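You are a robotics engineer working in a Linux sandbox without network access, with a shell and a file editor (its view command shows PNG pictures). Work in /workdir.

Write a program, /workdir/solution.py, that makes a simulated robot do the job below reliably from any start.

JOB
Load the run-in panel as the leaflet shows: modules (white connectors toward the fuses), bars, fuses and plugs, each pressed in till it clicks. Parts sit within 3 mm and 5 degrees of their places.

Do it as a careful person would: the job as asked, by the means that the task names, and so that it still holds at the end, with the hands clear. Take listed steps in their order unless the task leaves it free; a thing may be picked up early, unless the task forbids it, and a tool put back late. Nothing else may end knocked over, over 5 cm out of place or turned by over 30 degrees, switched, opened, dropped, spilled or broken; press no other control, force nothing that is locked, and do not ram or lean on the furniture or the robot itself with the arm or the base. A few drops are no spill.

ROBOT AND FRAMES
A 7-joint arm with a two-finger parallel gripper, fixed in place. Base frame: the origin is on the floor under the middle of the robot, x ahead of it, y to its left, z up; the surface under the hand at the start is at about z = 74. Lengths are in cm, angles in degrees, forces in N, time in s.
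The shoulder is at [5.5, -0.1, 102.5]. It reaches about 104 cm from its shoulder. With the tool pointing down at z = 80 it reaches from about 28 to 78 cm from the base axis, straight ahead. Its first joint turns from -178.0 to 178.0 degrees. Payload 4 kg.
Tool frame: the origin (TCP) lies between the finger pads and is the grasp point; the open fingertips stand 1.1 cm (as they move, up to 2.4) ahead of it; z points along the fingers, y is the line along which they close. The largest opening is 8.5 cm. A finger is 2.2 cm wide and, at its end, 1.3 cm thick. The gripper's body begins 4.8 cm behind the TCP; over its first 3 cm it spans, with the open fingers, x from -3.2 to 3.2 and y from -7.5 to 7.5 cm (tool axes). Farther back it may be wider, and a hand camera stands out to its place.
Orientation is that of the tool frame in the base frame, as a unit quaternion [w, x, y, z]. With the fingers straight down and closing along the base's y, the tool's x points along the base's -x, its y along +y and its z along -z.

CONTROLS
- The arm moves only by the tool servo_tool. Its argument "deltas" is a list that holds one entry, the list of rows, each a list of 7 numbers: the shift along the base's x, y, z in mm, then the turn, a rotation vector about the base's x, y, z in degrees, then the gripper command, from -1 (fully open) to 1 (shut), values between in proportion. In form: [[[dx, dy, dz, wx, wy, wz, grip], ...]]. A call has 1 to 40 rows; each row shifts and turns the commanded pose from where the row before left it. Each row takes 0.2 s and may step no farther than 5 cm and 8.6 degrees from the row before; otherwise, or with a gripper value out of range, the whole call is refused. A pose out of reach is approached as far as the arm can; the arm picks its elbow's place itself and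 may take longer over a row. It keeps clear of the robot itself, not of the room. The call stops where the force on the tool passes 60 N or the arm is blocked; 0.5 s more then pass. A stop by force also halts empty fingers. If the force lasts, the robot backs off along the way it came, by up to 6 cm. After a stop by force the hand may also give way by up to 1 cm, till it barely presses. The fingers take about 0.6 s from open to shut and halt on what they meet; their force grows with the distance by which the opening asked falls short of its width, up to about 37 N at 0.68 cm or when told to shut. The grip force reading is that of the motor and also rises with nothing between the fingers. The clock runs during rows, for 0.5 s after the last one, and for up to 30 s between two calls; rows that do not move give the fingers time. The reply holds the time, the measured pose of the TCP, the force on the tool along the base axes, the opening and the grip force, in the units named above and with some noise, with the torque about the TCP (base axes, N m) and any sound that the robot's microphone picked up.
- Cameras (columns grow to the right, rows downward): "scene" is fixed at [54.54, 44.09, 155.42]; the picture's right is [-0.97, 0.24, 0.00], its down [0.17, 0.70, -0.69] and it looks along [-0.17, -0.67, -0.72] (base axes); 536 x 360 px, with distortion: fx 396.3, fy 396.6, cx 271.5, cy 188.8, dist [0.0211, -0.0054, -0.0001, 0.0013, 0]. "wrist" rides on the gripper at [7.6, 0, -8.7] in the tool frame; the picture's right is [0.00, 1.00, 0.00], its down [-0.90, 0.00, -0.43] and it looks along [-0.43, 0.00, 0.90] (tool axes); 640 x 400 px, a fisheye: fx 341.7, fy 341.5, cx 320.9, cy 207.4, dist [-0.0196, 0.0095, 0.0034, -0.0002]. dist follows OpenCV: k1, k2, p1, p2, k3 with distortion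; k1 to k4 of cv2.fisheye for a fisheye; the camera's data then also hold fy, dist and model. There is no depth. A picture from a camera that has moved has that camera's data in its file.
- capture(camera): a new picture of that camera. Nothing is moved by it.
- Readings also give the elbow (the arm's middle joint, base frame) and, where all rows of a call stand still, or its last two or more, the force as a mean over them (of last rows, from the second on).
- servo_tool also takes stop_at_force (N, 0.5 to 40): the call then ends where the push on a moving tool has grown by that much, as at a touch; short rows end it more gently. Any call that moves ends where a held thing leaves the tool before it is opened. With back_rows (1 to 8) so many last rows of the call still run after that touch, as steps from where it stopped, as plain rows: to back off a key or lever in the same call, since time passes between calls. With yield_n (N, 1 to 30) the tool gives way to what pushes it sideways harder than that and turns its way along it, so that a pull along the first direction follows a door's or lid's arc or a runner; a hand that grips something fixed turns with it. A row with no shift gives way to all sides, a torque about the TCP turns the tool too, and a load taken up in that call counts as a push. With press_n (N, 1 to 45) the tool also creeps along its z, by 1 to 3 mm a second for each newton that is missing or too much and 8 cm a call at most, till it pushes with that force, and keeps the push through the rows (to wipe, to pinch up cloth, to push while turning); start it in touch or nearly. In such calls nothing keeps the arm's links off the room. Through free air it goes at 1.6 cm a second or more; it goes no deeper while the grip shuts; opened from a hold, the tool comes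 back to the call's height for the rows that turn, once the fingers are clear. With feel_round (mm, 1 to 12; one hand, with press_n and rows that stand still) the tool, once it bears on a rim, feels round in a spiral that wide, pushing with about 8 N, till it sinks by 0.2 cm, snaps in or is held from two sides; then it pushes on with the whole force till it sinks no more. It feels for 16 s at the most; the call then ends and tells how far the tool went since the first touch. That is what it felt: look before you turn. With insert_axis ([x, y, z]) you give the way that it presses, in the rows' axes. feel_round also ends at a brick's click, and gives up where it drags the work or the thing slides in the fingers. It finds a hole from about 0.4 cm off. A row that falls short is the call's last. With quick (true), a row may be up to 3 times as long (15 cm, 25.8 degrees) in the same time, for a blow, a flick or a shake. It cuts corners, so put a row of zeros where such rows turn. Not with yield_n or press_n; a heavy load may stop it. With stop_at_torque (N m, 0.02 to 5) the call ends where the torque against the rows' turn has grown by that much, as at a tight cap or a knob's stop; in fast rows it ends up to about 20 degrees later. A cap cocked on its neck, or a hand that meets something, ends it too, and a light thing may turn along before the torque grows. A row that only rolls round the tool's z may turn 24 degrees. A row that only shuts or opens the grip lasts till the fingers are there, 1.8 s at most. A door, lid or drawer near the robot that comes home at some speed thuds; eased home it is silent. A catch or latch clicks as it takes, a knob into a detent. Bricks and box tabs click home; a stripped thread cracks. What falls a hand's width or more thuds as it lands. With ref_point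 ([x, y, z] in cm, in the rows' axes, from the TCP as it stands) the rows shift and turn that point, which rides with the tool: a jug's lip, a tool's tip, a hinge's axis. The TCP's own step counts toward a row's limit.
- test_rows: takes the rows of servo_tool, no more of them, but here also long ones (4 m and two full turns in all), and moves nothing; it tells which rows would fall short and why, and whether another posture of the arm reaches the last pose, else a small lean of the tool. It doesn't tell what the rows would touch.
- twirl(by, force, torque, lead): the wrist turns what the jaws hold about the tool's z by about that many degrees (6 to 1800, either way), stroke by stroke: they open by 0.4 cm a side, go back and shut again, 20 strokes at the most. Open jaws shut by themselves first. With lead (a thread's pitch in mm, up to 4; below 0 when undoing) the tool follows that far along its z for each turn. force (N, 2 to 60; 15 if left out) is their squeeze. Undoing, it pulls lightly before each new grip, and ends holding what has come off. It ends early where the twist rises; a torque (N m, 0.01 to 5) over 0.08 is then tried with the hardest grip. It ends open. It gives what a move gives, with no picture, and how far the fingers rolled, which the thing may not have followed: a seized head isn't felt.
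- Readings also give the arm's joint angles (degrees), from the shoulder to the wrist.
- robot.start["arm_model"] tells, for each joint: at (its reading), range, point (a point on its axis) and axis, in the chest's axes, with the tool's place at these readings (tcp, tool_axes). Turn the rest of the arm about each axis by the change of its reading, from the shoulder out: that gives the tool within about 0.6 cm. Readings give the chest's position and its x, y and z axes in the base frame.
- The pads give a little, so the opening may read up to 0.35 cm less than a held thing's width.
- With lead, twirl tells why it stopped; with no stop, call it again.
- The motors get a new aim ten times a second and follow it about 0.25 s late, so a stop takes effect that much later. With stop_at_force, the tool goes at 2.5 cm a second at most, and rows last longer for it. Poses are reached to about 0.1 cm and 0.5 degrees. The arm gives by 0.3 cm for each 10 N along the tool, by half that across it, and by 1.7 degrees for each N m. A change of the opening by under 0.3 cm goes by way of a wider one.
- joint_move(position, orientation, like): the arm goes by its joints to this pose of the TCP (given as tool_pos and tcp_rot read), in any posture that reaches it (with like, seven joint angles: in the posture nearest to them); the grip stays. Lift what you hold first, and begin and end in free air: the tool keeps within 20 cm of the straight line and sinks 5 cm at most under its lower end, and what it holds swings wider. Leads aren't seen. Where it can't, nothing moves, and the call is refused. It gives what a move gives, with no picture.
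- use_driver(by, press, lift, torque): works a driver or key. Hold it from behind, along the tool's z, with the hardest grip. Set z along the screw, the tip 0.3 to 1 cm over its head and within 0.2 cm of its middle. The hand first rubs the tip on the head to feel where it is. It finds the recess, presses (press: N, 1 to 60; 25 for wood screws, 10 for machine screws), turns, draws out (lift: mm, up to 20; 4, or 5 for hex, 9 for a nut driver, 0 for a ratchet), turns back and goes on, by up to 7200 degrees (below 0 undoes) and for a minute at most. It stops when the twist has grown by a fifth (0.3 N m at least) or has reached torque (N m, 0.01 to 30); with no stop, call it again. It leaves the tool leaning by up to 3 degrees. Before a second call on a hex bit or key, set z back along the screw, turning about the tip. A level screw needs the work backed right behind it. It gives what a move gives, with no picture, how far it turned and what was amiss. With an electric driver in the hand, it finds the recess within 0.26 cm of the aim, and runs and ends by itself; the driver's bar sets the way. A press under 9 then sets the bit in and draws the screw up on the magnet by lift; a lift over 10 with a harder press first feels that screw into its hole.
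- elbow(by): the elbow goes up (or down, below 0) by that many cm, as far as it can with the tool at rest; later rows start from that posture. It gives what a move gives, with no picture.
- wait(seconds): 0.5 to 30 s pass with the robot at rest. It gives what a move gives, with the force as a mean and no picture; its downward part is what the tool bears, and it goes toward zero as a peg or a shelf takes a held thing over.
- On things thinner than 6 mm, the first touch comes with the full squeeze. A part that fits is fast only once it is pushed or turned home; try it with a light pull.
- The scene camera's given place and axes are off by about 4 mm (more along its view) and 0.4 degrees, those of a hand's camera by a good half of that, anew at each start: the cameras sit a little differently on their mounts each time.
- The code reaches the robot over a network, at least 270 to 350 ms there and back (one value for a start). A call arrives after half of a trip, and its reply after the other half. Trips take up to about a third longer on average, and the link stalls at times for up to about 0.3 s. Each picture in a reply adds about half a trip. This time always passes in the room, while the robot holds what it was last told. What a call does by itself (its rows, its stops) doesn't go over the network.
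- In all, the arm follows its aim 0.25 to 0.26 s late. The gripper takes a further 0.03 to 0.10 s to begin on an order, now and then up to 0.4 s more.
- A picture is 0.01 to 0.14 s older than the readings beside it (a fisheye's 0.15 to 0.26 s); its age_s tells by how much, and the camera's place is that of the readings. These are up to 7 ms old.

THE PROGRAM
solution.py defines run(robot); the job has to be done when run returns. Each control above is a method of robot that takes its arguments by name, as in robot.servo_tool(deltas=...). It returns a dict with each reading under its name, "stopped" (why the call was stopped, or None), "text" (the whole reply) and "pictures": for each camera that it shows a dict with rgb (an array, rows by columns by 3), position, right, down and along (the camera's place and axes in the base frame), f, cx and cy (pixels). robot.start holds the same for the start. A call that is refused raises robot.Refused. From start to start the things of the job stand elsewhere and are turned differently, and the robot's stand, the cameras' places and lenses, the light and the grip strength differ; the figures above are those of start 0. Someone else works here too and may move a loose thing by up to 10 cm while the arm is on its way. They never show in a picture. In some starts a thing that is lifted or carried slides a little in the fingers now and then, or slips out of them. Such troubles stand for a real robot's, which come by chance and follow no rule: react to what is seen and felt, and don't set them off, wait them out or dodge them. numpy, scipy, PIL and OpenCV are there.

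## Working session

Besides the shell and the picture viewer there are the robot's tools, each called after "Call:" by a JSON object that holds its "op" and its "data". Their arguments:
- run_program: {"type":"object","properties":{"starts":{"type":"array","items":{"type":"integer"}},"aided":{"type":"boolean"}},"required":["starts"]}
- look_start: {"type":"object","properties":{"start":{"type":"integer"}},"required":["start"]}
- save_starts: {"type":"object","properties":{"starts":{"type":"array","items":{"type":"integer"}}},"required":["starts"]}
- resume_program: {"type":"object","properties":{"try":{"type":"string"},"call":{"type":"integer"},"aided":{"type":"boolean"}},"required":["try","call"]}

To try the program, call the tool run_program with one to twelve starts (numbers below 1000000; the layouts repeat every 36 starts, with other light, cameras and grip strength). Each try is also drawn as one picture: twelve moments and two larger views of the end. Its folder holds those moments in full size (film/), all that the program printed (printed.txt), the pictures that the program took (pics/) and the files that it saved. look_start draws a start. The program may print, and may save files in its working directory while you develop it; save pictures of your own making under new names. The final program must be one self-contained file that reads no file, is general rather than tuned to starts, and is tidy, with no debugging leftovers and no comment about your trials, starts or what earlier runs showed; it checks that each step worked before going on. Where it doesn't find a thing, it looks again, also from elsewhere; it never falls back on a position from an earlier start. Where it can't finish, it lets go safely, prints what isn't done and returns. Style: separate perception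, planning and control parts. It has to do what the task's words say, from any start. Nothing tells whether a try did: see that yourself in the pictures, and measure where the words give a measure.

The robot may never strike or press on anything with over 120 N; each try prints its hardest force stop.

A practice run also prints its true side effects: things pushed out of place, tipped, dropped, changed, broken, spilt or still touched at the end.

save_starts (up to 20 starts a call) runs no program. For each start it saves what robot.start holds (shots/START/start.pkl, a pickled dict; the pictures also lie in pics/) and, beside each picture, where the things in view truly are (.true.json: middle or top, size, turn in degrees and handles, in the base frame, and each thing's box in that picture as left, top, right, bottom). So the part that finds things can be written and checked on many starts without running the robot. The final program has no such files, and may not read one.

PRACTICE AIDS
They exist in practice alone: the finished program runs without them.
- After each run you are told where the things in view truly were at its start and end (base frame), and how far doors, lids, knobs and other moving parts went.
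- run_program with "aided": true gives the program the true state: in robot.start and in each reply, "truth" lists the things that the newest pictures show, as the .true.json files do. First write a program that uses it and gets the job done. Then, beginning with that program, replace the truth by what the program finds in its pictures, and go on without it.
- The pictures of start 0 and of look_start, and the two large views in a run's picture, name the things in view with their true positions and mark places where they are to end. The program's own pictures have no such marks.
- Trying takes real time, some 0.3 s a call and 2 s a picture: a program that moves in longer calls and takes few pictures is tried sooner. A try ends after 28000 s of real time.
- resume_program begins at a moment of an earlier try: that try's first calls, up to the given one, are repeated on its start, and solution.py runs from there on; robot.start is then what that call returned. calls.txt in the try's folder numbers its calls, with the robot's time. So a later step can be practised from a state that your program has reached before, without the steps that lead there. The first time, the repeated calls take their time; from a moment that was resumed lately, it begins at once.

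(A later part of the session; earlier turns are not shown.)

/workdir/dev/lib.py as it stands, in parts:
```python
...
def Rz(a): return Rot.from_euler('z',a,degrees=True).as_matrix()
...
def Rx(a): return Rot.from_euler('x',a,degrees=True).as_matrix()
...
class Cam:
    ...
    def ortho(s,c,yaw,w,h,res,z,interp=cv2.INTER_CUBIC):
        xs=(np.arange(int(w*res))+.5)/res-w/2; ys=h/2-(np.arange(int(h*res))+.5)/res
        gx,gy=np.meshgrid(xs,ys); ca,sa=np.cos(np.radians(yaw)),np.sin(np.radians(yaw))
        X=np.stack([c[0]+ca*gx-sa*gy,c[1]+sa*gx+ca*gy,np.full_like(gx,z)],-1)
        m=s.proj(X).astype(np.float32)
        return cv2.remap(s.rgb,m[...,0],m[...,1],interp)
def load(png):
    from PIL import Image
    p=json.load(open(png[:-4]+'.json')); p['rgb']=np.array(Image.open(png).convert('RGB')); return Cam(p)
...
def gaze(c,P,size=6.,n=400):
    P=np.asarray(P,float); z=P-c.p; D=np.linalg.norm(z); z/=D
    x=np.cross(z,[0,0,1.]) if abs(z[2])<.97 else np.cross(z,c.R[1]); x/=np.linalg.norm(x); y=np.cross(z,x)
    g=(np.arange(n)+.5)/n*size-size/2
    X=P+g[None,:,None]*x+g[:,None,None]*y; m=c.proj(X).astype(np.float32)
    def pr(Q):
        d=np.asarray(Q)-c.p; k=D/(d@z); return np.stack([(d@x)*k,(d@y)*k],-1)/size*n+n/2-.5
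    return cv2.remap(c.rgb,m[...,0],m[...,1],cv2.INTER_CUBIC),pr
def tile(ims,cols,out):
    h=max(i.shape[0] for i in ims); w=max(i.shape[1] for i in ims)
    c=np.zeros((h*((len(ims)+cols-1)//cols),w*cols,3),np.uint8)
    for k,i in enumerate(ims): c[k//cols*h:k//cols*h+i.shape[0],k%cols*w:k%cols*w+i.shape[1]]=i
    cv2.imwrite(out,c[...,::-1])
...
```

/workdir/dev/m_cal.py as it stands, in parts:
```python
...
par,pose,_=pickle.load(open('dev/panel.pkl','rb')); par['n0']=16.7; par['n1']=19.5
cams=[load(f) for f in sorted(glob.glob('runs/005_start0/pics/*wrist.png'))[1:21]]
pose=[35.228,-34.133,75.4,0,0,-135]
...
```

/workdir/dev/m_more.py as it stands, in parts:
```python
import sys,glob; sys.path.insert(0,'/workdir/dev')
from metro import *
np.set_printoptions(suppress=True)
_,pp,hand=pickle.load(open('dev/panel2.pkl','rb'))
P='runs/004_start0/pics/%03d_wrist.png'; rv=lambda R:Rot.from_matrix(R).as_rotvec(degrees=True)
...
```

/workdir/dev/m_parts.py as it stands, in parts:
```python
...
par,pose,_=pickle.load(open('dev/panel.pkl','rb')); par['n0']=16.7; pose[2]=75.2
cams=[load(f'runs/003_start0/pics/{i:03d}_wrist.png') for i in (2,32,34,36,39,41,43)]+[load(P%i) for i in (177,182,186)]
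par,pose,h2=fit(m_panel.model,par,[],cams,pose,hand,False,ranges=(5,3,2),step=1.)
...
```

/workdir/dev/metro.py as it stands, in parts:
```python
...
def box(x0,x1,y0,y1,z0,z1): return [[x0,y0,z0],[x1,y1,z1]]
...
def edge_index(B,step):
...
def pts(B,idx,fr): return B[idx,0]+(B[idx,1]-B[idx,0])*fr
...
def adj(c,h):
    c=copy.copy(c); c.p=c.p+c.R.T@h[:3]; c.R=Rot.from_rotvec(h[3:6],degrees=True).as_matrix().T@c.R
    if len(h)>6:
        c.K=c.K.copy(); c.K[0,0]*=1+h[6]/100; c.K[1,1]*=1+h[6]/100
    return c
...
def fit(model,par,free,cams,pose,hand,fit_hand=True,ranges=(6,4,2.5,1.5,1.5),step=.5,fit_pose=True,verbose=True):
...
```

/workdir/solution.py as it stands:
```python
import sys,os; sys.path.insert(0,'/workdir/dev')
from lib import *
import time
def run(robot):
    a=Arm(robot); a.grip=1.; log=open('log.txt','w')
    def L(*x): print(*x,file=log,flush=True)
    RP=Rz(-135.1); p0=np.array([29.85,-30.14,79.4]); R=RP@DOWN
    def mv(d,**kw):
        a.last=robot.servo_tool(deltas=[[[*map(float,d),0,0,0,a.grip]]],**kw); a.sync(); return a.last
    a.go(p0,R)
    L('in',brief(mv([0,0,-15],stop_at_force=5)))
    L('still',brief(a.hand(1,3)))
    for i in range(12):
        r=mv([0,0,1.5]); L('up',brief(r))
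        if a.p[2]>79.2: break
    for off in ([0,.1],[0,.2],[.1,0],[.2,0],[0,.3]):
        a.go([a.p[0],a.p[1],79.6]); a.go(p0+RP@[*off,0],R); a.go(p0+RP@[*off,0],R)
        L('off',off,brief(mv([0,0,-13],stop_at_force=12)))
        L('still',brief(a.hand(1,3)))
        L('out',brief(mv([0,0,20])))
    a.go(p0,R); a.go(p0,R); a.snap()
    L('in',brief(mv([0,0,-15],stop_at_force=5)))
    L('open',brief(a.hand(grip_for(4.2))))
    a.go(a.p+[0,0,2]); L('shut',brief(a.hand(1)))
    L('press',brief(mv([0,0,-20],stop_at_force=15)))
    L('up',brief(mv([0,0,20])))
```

View /workdir/v/a.png

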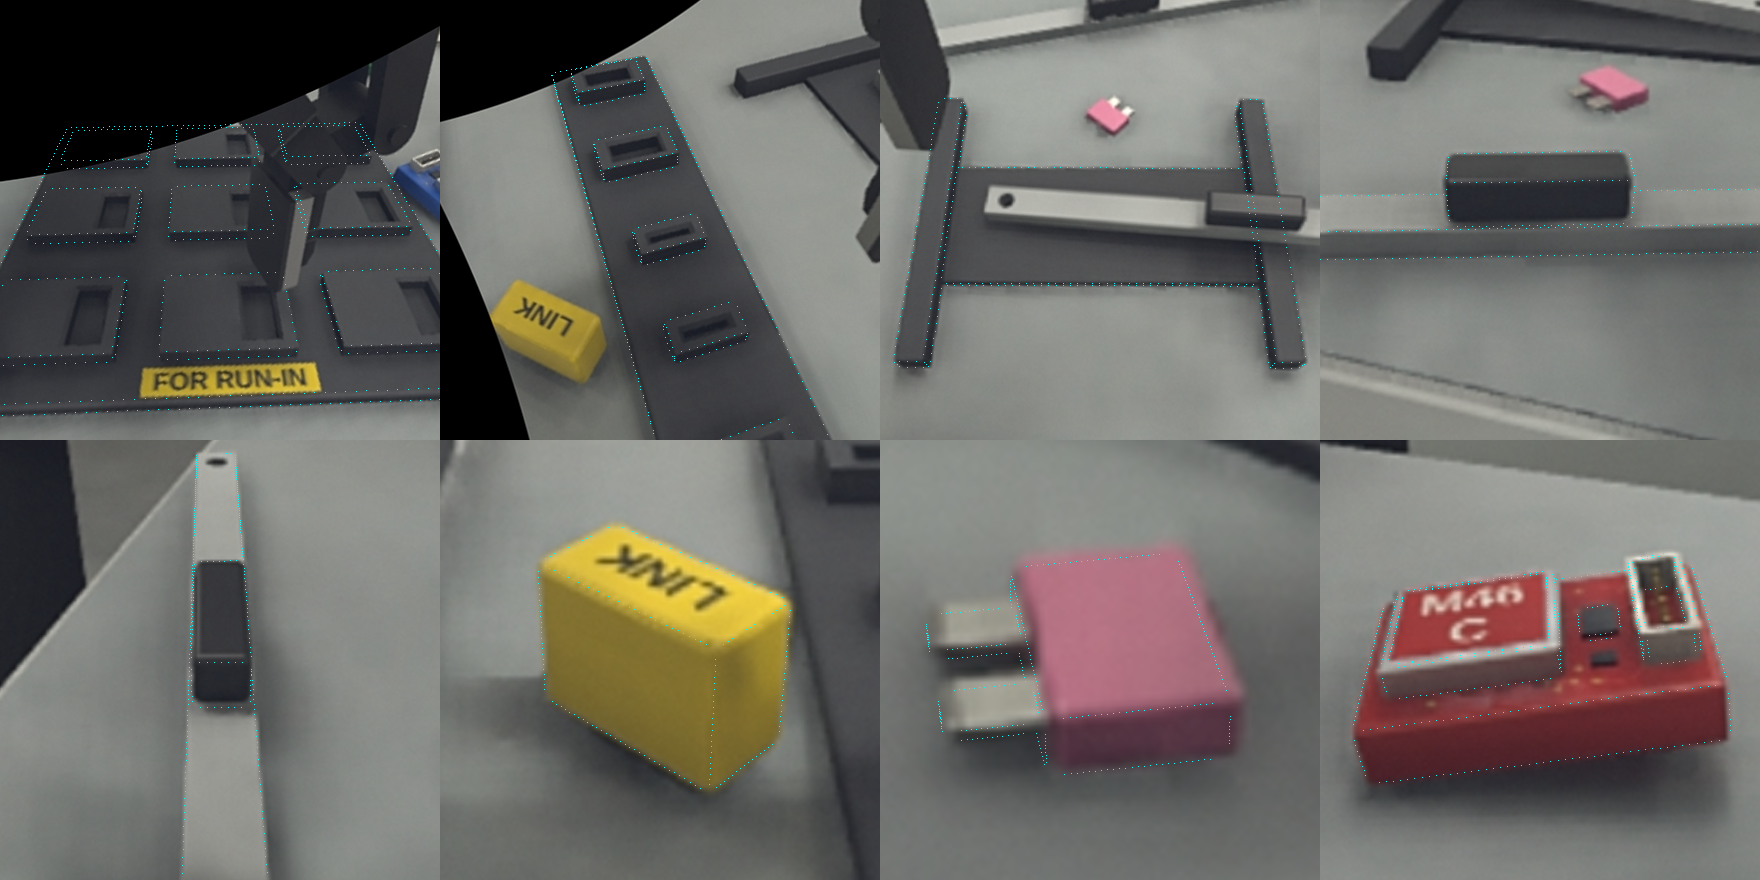

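```bash
cd /workdir
cat > dev/m_more2.py <<'EOF'
import sys,glob; sys.path.insert(0,'/workdir/dev')
from metro import *
np.set_printoptions(suppress=True)
_,pp,hand=pickle.load(open('dev/panel2.pkl','rb'))
cams=[load(f) for f in sorted(glob.glob('runs/005_start0/pics/*wrist.png'))[1:21]]
RP=Rot.from_rotvec(pp[3:],degrees=True).as_matrix()
ims=[]
a=np.radians(np.arange(0,360,15)); circ=np.c_[np.cos(a),np.sin(a),0*a]
def show(c,P,size,draw):
    im,pr=gaze(adj(c,hand),pp[:3]+RP@P,size,440); im=(255*(im/255.)**.8).astype(np.uint8)
    q=pr(draw@RP.T+pp[:3]).round().astype(int); q=q[(q>=0).all(1)&(q<439).all(1)]; im[q[:,1],q[:,0]]=(0,255,255); im[q[:,1]+1,q[:,0]]=(0,255,255); ims.append(im)
for k,P in ((1,[11,0,0]),(5,[11,6.6,0]),(9,[-11,0,0]),(13,[11,-6.6,0])):
    P=np.array(P,float); show(cams[k],P+[0,0,1.5],5,np.vstack([P+circ*.6,P+circ*.6+[0,0,2],P+circ*.3+[0,0,2],P+circ*.1+[0,0,3.4]]))
def bp(b):
    idx,fr,_=edge_index(np.array([b]),.25); return pts(np.array([b]),idx,fr)
fr=np.vstack([bp(box(-13,20.6,-10.8,10.8,-1.43,-.4)),bp(box(-15.3,-13,-1.2,1.2,-1.43,-1.03)),bp(box(20.6,22.9,-1.2,1.2,-1.43,-1.03))])
for k,P in ((1,[20.5,-8,-.5]),(9,[-13,-1,-.5]),(13,[-12,-9,-.5]),(17,[20.5,1,-.5])):
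    show(cams[k],np.array(P),9,fr)
tile(ims,4,'v/a.png')
# leaflet
def lf(p):
    g=type('g',(),p); return [box(-g.x,g.x,0,g.y,-.1,0)]
cams=[load(f'runs/003_start0/pics/{i:03d}_wrist.png') for i in (2,5,15,19,22,24,27,12)]
w=pp[:3]+RP@[3.5,28.3,-1.4]; rv=lambda R:Rot.from_matrix(R).as_rotvec(degrees=True)
par,pose,_=fit(lf,dict(x=21,y=30),['x','y'],cams,[*w,*rv(RP@Rx(56))],hand,False,ranges=(20,14,8,5,3),step=1.)
print(RP.T@(pose[:3]-pp[:3]),Rot.from_matrix(RP.T@Rot.from_rotvec(pose[3:],degrees=True).as_matrix()).as_euler('ZYX',degrees=True))
EOF
python3 dev/m_more2.py
```

```text
pose [  52.692  -55.397   75.272   30.124  -73.81  -117.915] hand [ 0.232  0.099 -0.108 -0.057 -0.146  0.136] bias -2.139
{'x': 20.88, 'y': 28.559}
[(24, 1.82), (66, 0.54), (41, 0.15), (29, 0.13), (28, 0.65), (32, 0.38), (25, 1.07), (1, 0.03)]
[ 2.62089459 27.38385264 -0.19250511] [-0.19966997 -0.2577865  63.96074282]
```

View /workdir/v/a.png

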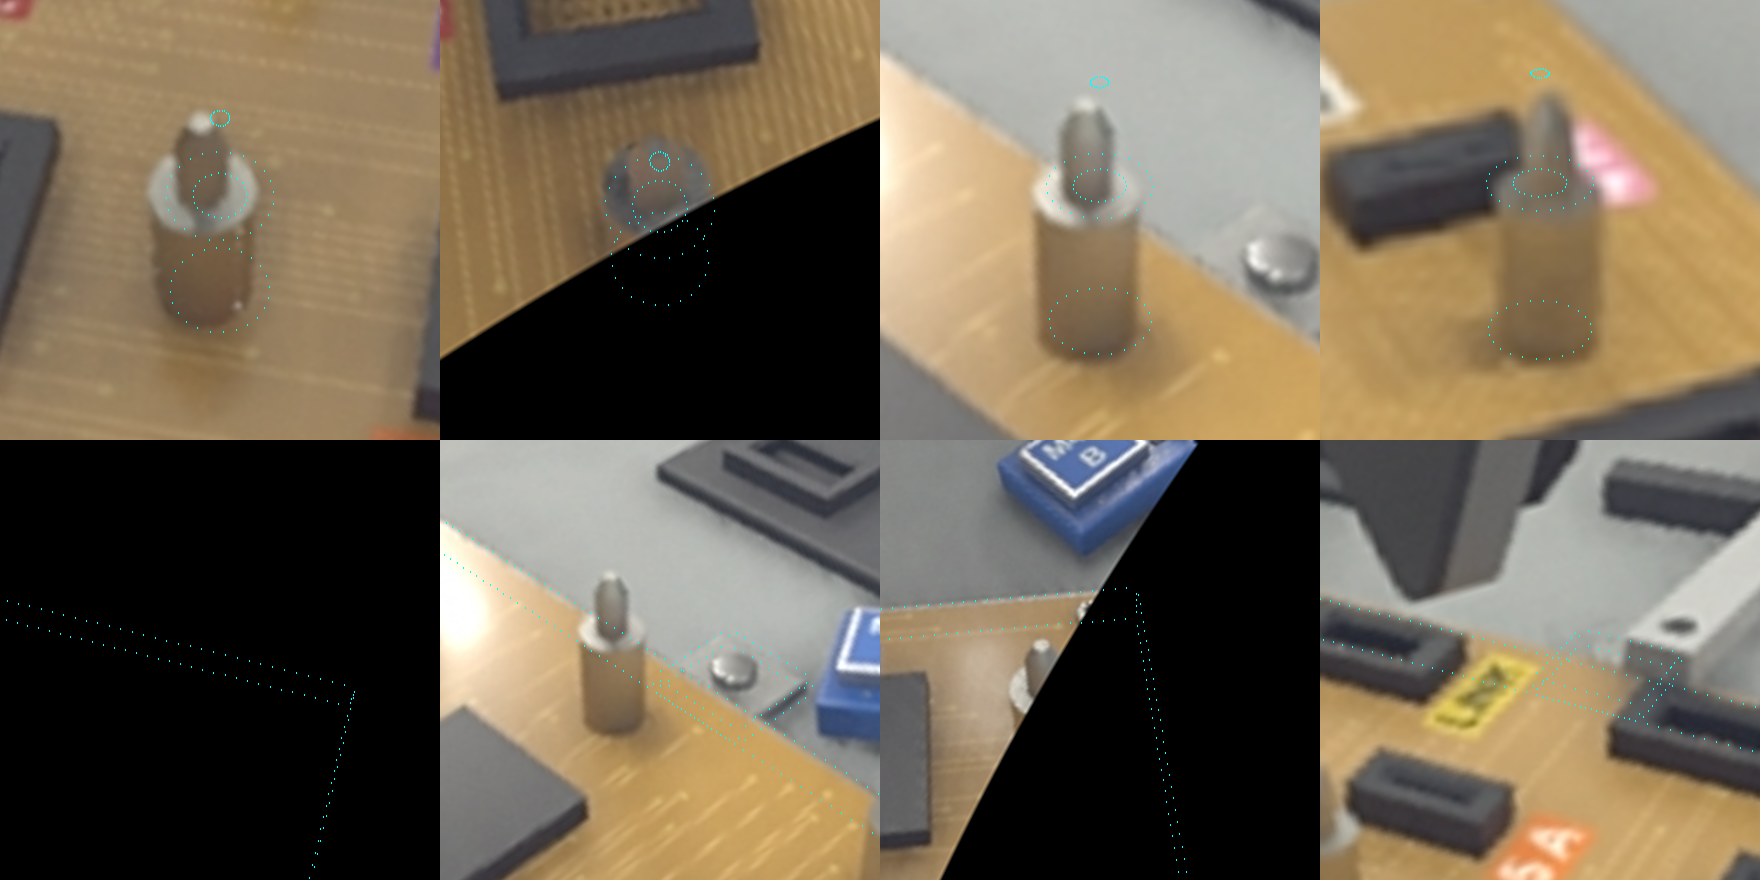

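```bash
mkdir -p /workdir/src; cd /workdir
cat > build.sh <<'EOF'
#!/bin/bash
cd /workdir; cat src/[0-9]*.py > dev/sol.py; python3 -m py_compile dev/sol.py || exit 1
if [ "$1" = final ]; then cp dev/sol.py solution.py; elif [ -n "$1" ]; then cat dev/sol.py "$1" > solution.py; fi
EOF
chmod +x build.sh
cat > src/10_geometry.py <<'EOF'
"""Loads the run-in panel: modules, hold-down bars, fuses and plugs.

The file has five parts: geometry, models of the things, perception, planning
and control.  Lengths are in cm, angles in degrees, forces in N.  A pose is a
4 x 4 matrix that takes a thing's own frame to the base frame.
"""
import itertools

import cv2
import numpy as np
from scipy.spatial.transform import Rotation

# =============================================================================
# Geometry
# =============================================================================

X, Y, Z = np.eye(3)


def turn(rotvec):
    """The rotation matrix (or matrices) of a rotation vector in degrees."""
    return Rotation.from_rotvec(rotvec, degrees=True).as_matrix()


def rotvec_of(rotation):
    return Rotation.from_matrix(rotation).as_rotvec(degrees=True)


def pose_of(rotation=None, position=(0, 0, 0)):
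    rotation = np.eye(3) if rotation is None else rotation
    position = np.asarray(position, float)
    pose = np.zeros(np.broadcast_shapes(rotation.shape[:-2], position.shape[:-1]) + (4, 4))
    pose[..., :3, :3], pose[..., :3, 3], pose[..., 3, 3] = rotation, position, 1
    return pose


def inverse(pose):
    back = np.swapaxes(pose[..., :3, :3], -1, -2)
    return pose_of(back, -(back @ pose[..., :3, 3:])[..., 0])


def carry(pose, points):
    """Points given in a thing's frame, as the pose (or each of many) places them."""
    points = np.asarray(points, float)
    if pose.ndim == 2:
        return points @ pose[:3, :3].T + pose[:3, 3]
    placed = np.atleast_2d(points) @ np.swapaxes(pose[:, :3, :3], 1, 2) + pose[:, None, :3, 3]
    return placed if points.ndim == 2 else placed[:, 0]


def shifted(pose, shift):
    moved = np.array(pose)
    moved[..., :3, 3] += shift
    return moved


def gap_between(a, b):
    """Distance and angle from one pose to another."""
    return (np.linalg.norm(a[:3, 3] - b[:3, 3]),
            np.linalg.norm(rotvec_of(a[:3, :3] @ b[:3, :3].T)))


def heading(vector):
    return np.degrees(np.arctan2(vector[1], vector[0]))


def unit(vectors):
    return vectors / (np.linalg.norm(vectors, axis=-1, keepdims=True) + 1e-12)


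def spread(low, high, step):
    """Evenly spaced values from low to high, both included, at most step apart."""
    return np.linspace(low, high, int(np.ceil((high - low) / step - 1e-6)) + 1)


def lattice(*axes):
    return np.stack(np.meshgrid(*axes, indexing="ij"), -1).reshape(-1, len(axes))


EOF
cat > dev/t_find.py <<'EOF'
import sys; sys.path.insert(0,'/workdir/dev')
from lib import *
def hs(rgb):
    f=rgb.astype(np.float32); g=np.median((f[::4,::4]/(f[::4,::4].mean(2,keepdims=True)+1)).reshape(-1,3),0)
    h=cv2.cvtColor(f/g/255,cv2.COLOR_RGB2HSV); return h
out={}; ims=[]
for s in range(36):
    cams=[load(f'shots/{s}/pics/000_{n}.png') for n in ('scene','wrist')]
    acc=0
    for c in cams[:1]:
        h=hs(c.rgb); m=((abs(h[...,0]-36)<12)&(h[...,1]>.35)).astype(np.float32); k=c.rgb; c.rgb=m
        acc=acc+c.ortho([40,0],0,100,160,2,75.4,cv2.INTER_LINEAR); c.rgb=k
    T=np.full((100,100),0,np.float32)
    gx,gy=np.meshgrid((np.arange(100)-49.5)/2+3.8,-(np.arange(100)-49.5)/2)
    T[(abs(gx-3.8)<19)&(abs(gy)<13)]=-1; T[(abs(gx-3.8)<16.4)&(abs(gy)<10.4)]=1
    for i in (-1,0,1):
        for j in (-1,0,1): T[(abs(gx-i*6.2)<2.4)&(abs(gy-j*6.6)<1.7)]=-1
    best=(-1e9,)
    for yaw in range(0,360,3):
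        Tr=cv2.warpAffine(T,cv2.getRotationMatrix2D((49.5,49.5),yaw,1),(100,100))
        r=cv2.matchTemplate(acc,Tr,cv2.TM_CCORR); _,v,_,l=cv2.minMaxLoc(r)
        if v>best[0]: best=(v,yaw,(l[0]+50)/2-50+40,80-(l[1]+50)/2)
    v,yaw,x,y=best; o=np.array([x,y,0])-Rz(yaw)@[3.8,0,0]; out[s]=(o,yaw)
    t=json.load(open(f'shots/{s}/pics/000_scene.true.json'))['things']
    rel=np.array([Rz(-yaw)@(np.array(a['centre'])-o) for a in t]); out[s]=(o,yaw,rel,[a['name'] for a in t])
    print(s,int(v),yaw,o[:2].round(1),'base in panel frame',(Rz(-yaw)@(np.array([6,0,0])-o))[:2].round(1),end=' | ' if s%2==0 else '\n')
    ims.append(cams[0].ortho(o+Rz(yaw)@[5,12,0],yaw,150,90,2,74))
pickle.dump(out,open('dev/coarse.pkl','wb'))
for n in ('plug-in module','hold-down bar','fuse','supply link'):
    r=np.vstack([v[2][[k==n for k in v[3]]] for v in out.values()]); print(n,r.min(0).round(1),r.max(0).round(1))
tile(ims,6,'v/a.png')
EOF
python3 dev/t_find.py
```

```text
0 1452 225 [ 36.2 -34.8] base in panel frame [ -3.3 -46. ] | 1 1610 270 [51.5  5.8] base in panel frame [  5.8 -45.5]
2 1540 225 [ 42.7 -34.3] base in panel frame [  1.7 -50.2] | 3 1541 225 [ 35.2 -27.3] base in panel frame [  1.3 -40. ]
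4 1489 225 [ 40.7 -33.8] base in panel frame [  0.6 -48.4] | 5 1597 270 [39.  19.8] base in panel frame [ 19.8 -33. ]
6 1415 225 [ 34.7 -26.3] base in panel frame [  1.7 -38.9] | 7 1541 225 [ 45.7 -30.8] base in panel frame [  6.3 -49.9]
8 1484 225 [ 48.7 -26.3] base in panel frame [ 11.6 -48.8] | 9 1545 270 [39.  15.8] base in panel frame [ 15.8 -33. ]
10 1406 225 [ 34.2 -27.3] base in panel frame [  0.6 -39.2] | 11 1541 225 [ 37.7 -24.8] base in panel frame [  4.9 -40. ]
12 1500 225 [ 45.2 -30.3] base in panel frame [  6.3 -49.1] | 13 1533 225 [ 35.7 -26.3] base in panel frame [  2.4 -39.6]
14 1521 225 [ 46.2 -22.8] base in panel frame [ 12.3 -44.5] | 15 1489 225 [ 42.2 -20.8] base in panel frame [ 10.9 -40.3]
16 1367 270 [39.  11.8] base in panel frame [ 11.8 -33. ] | 17 1510 270 [44.5  2.8] base in panel frame [  2.8 -38.5]
18 1481 225 [ 41.7 -28.3] base in panel frame [  5.2 -45.3] | 19 1512 225 [ 41.7 -27.3] base in panel frame [  5.9 -44.5]
20 1496 225 [ 46.7 -22.8] base in panel frame [ 12.6 -44.9] | 21 1540 225 [ 39.2 -29.8] base in panel frame [  2.4 -44.5]
22 1285 225 [ 41.7 -34.8] base in panel frame [  0.6 -49.9] | 23 1374 270 [39.   1.8] base in panel frame [  1.8 -33. ]
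24 1333 225 [ 41.7 -34.3] base in panel frame [  1.  -49.5] | 25 1556 225 [ 38.2 -23.8] base in panel frame [  5.9 -39.6]
26 1261 225 [ 41.2 -26.8] base in panel frame [  5.9 -43.8] | 27 1558 270 [39.   0.3] base in panel frame [  0.3 -33. ]
28 1280 225 [ 38.2 -30.8] base in panel frame [  1.  -44.5] | 29 1474 225 [ 39.7 -29.3] base in panel frame [  3.1 -44.5]
30 1497 225 [ 42.7 -27.8] base in panel frame [  6.3 -45.6] | 31 1545 225 [ 50.2 -19.8] base in panel frame [ 17.2 -45.3]
32 1406 225 [ 49.7 -27.3] base in panel frame [ 11.6 -50.2] | 33 1217 225 [ 46.2 -31.8] base in panel frame [  5.9 -50.9]
34 1388 225 [ 35.7 -27.3] base in panel frame [  1.7 -40.3] | 35 1548 270 [38.5  5.3] base in panel frame [  5.3 -32.5]
plug-in module [-48.3 -17.1  74.8] [15.5 30.1 75.9]
hold-down bar [ 15.  -17.3  74.7] [59.1 24.  76.4]
fuse [ -4.7 -17.7  74.3] [56.4 27.4 74.9]
supply link [  1.7 -17.4  74.8] [54.4 25.3 76.2]
```

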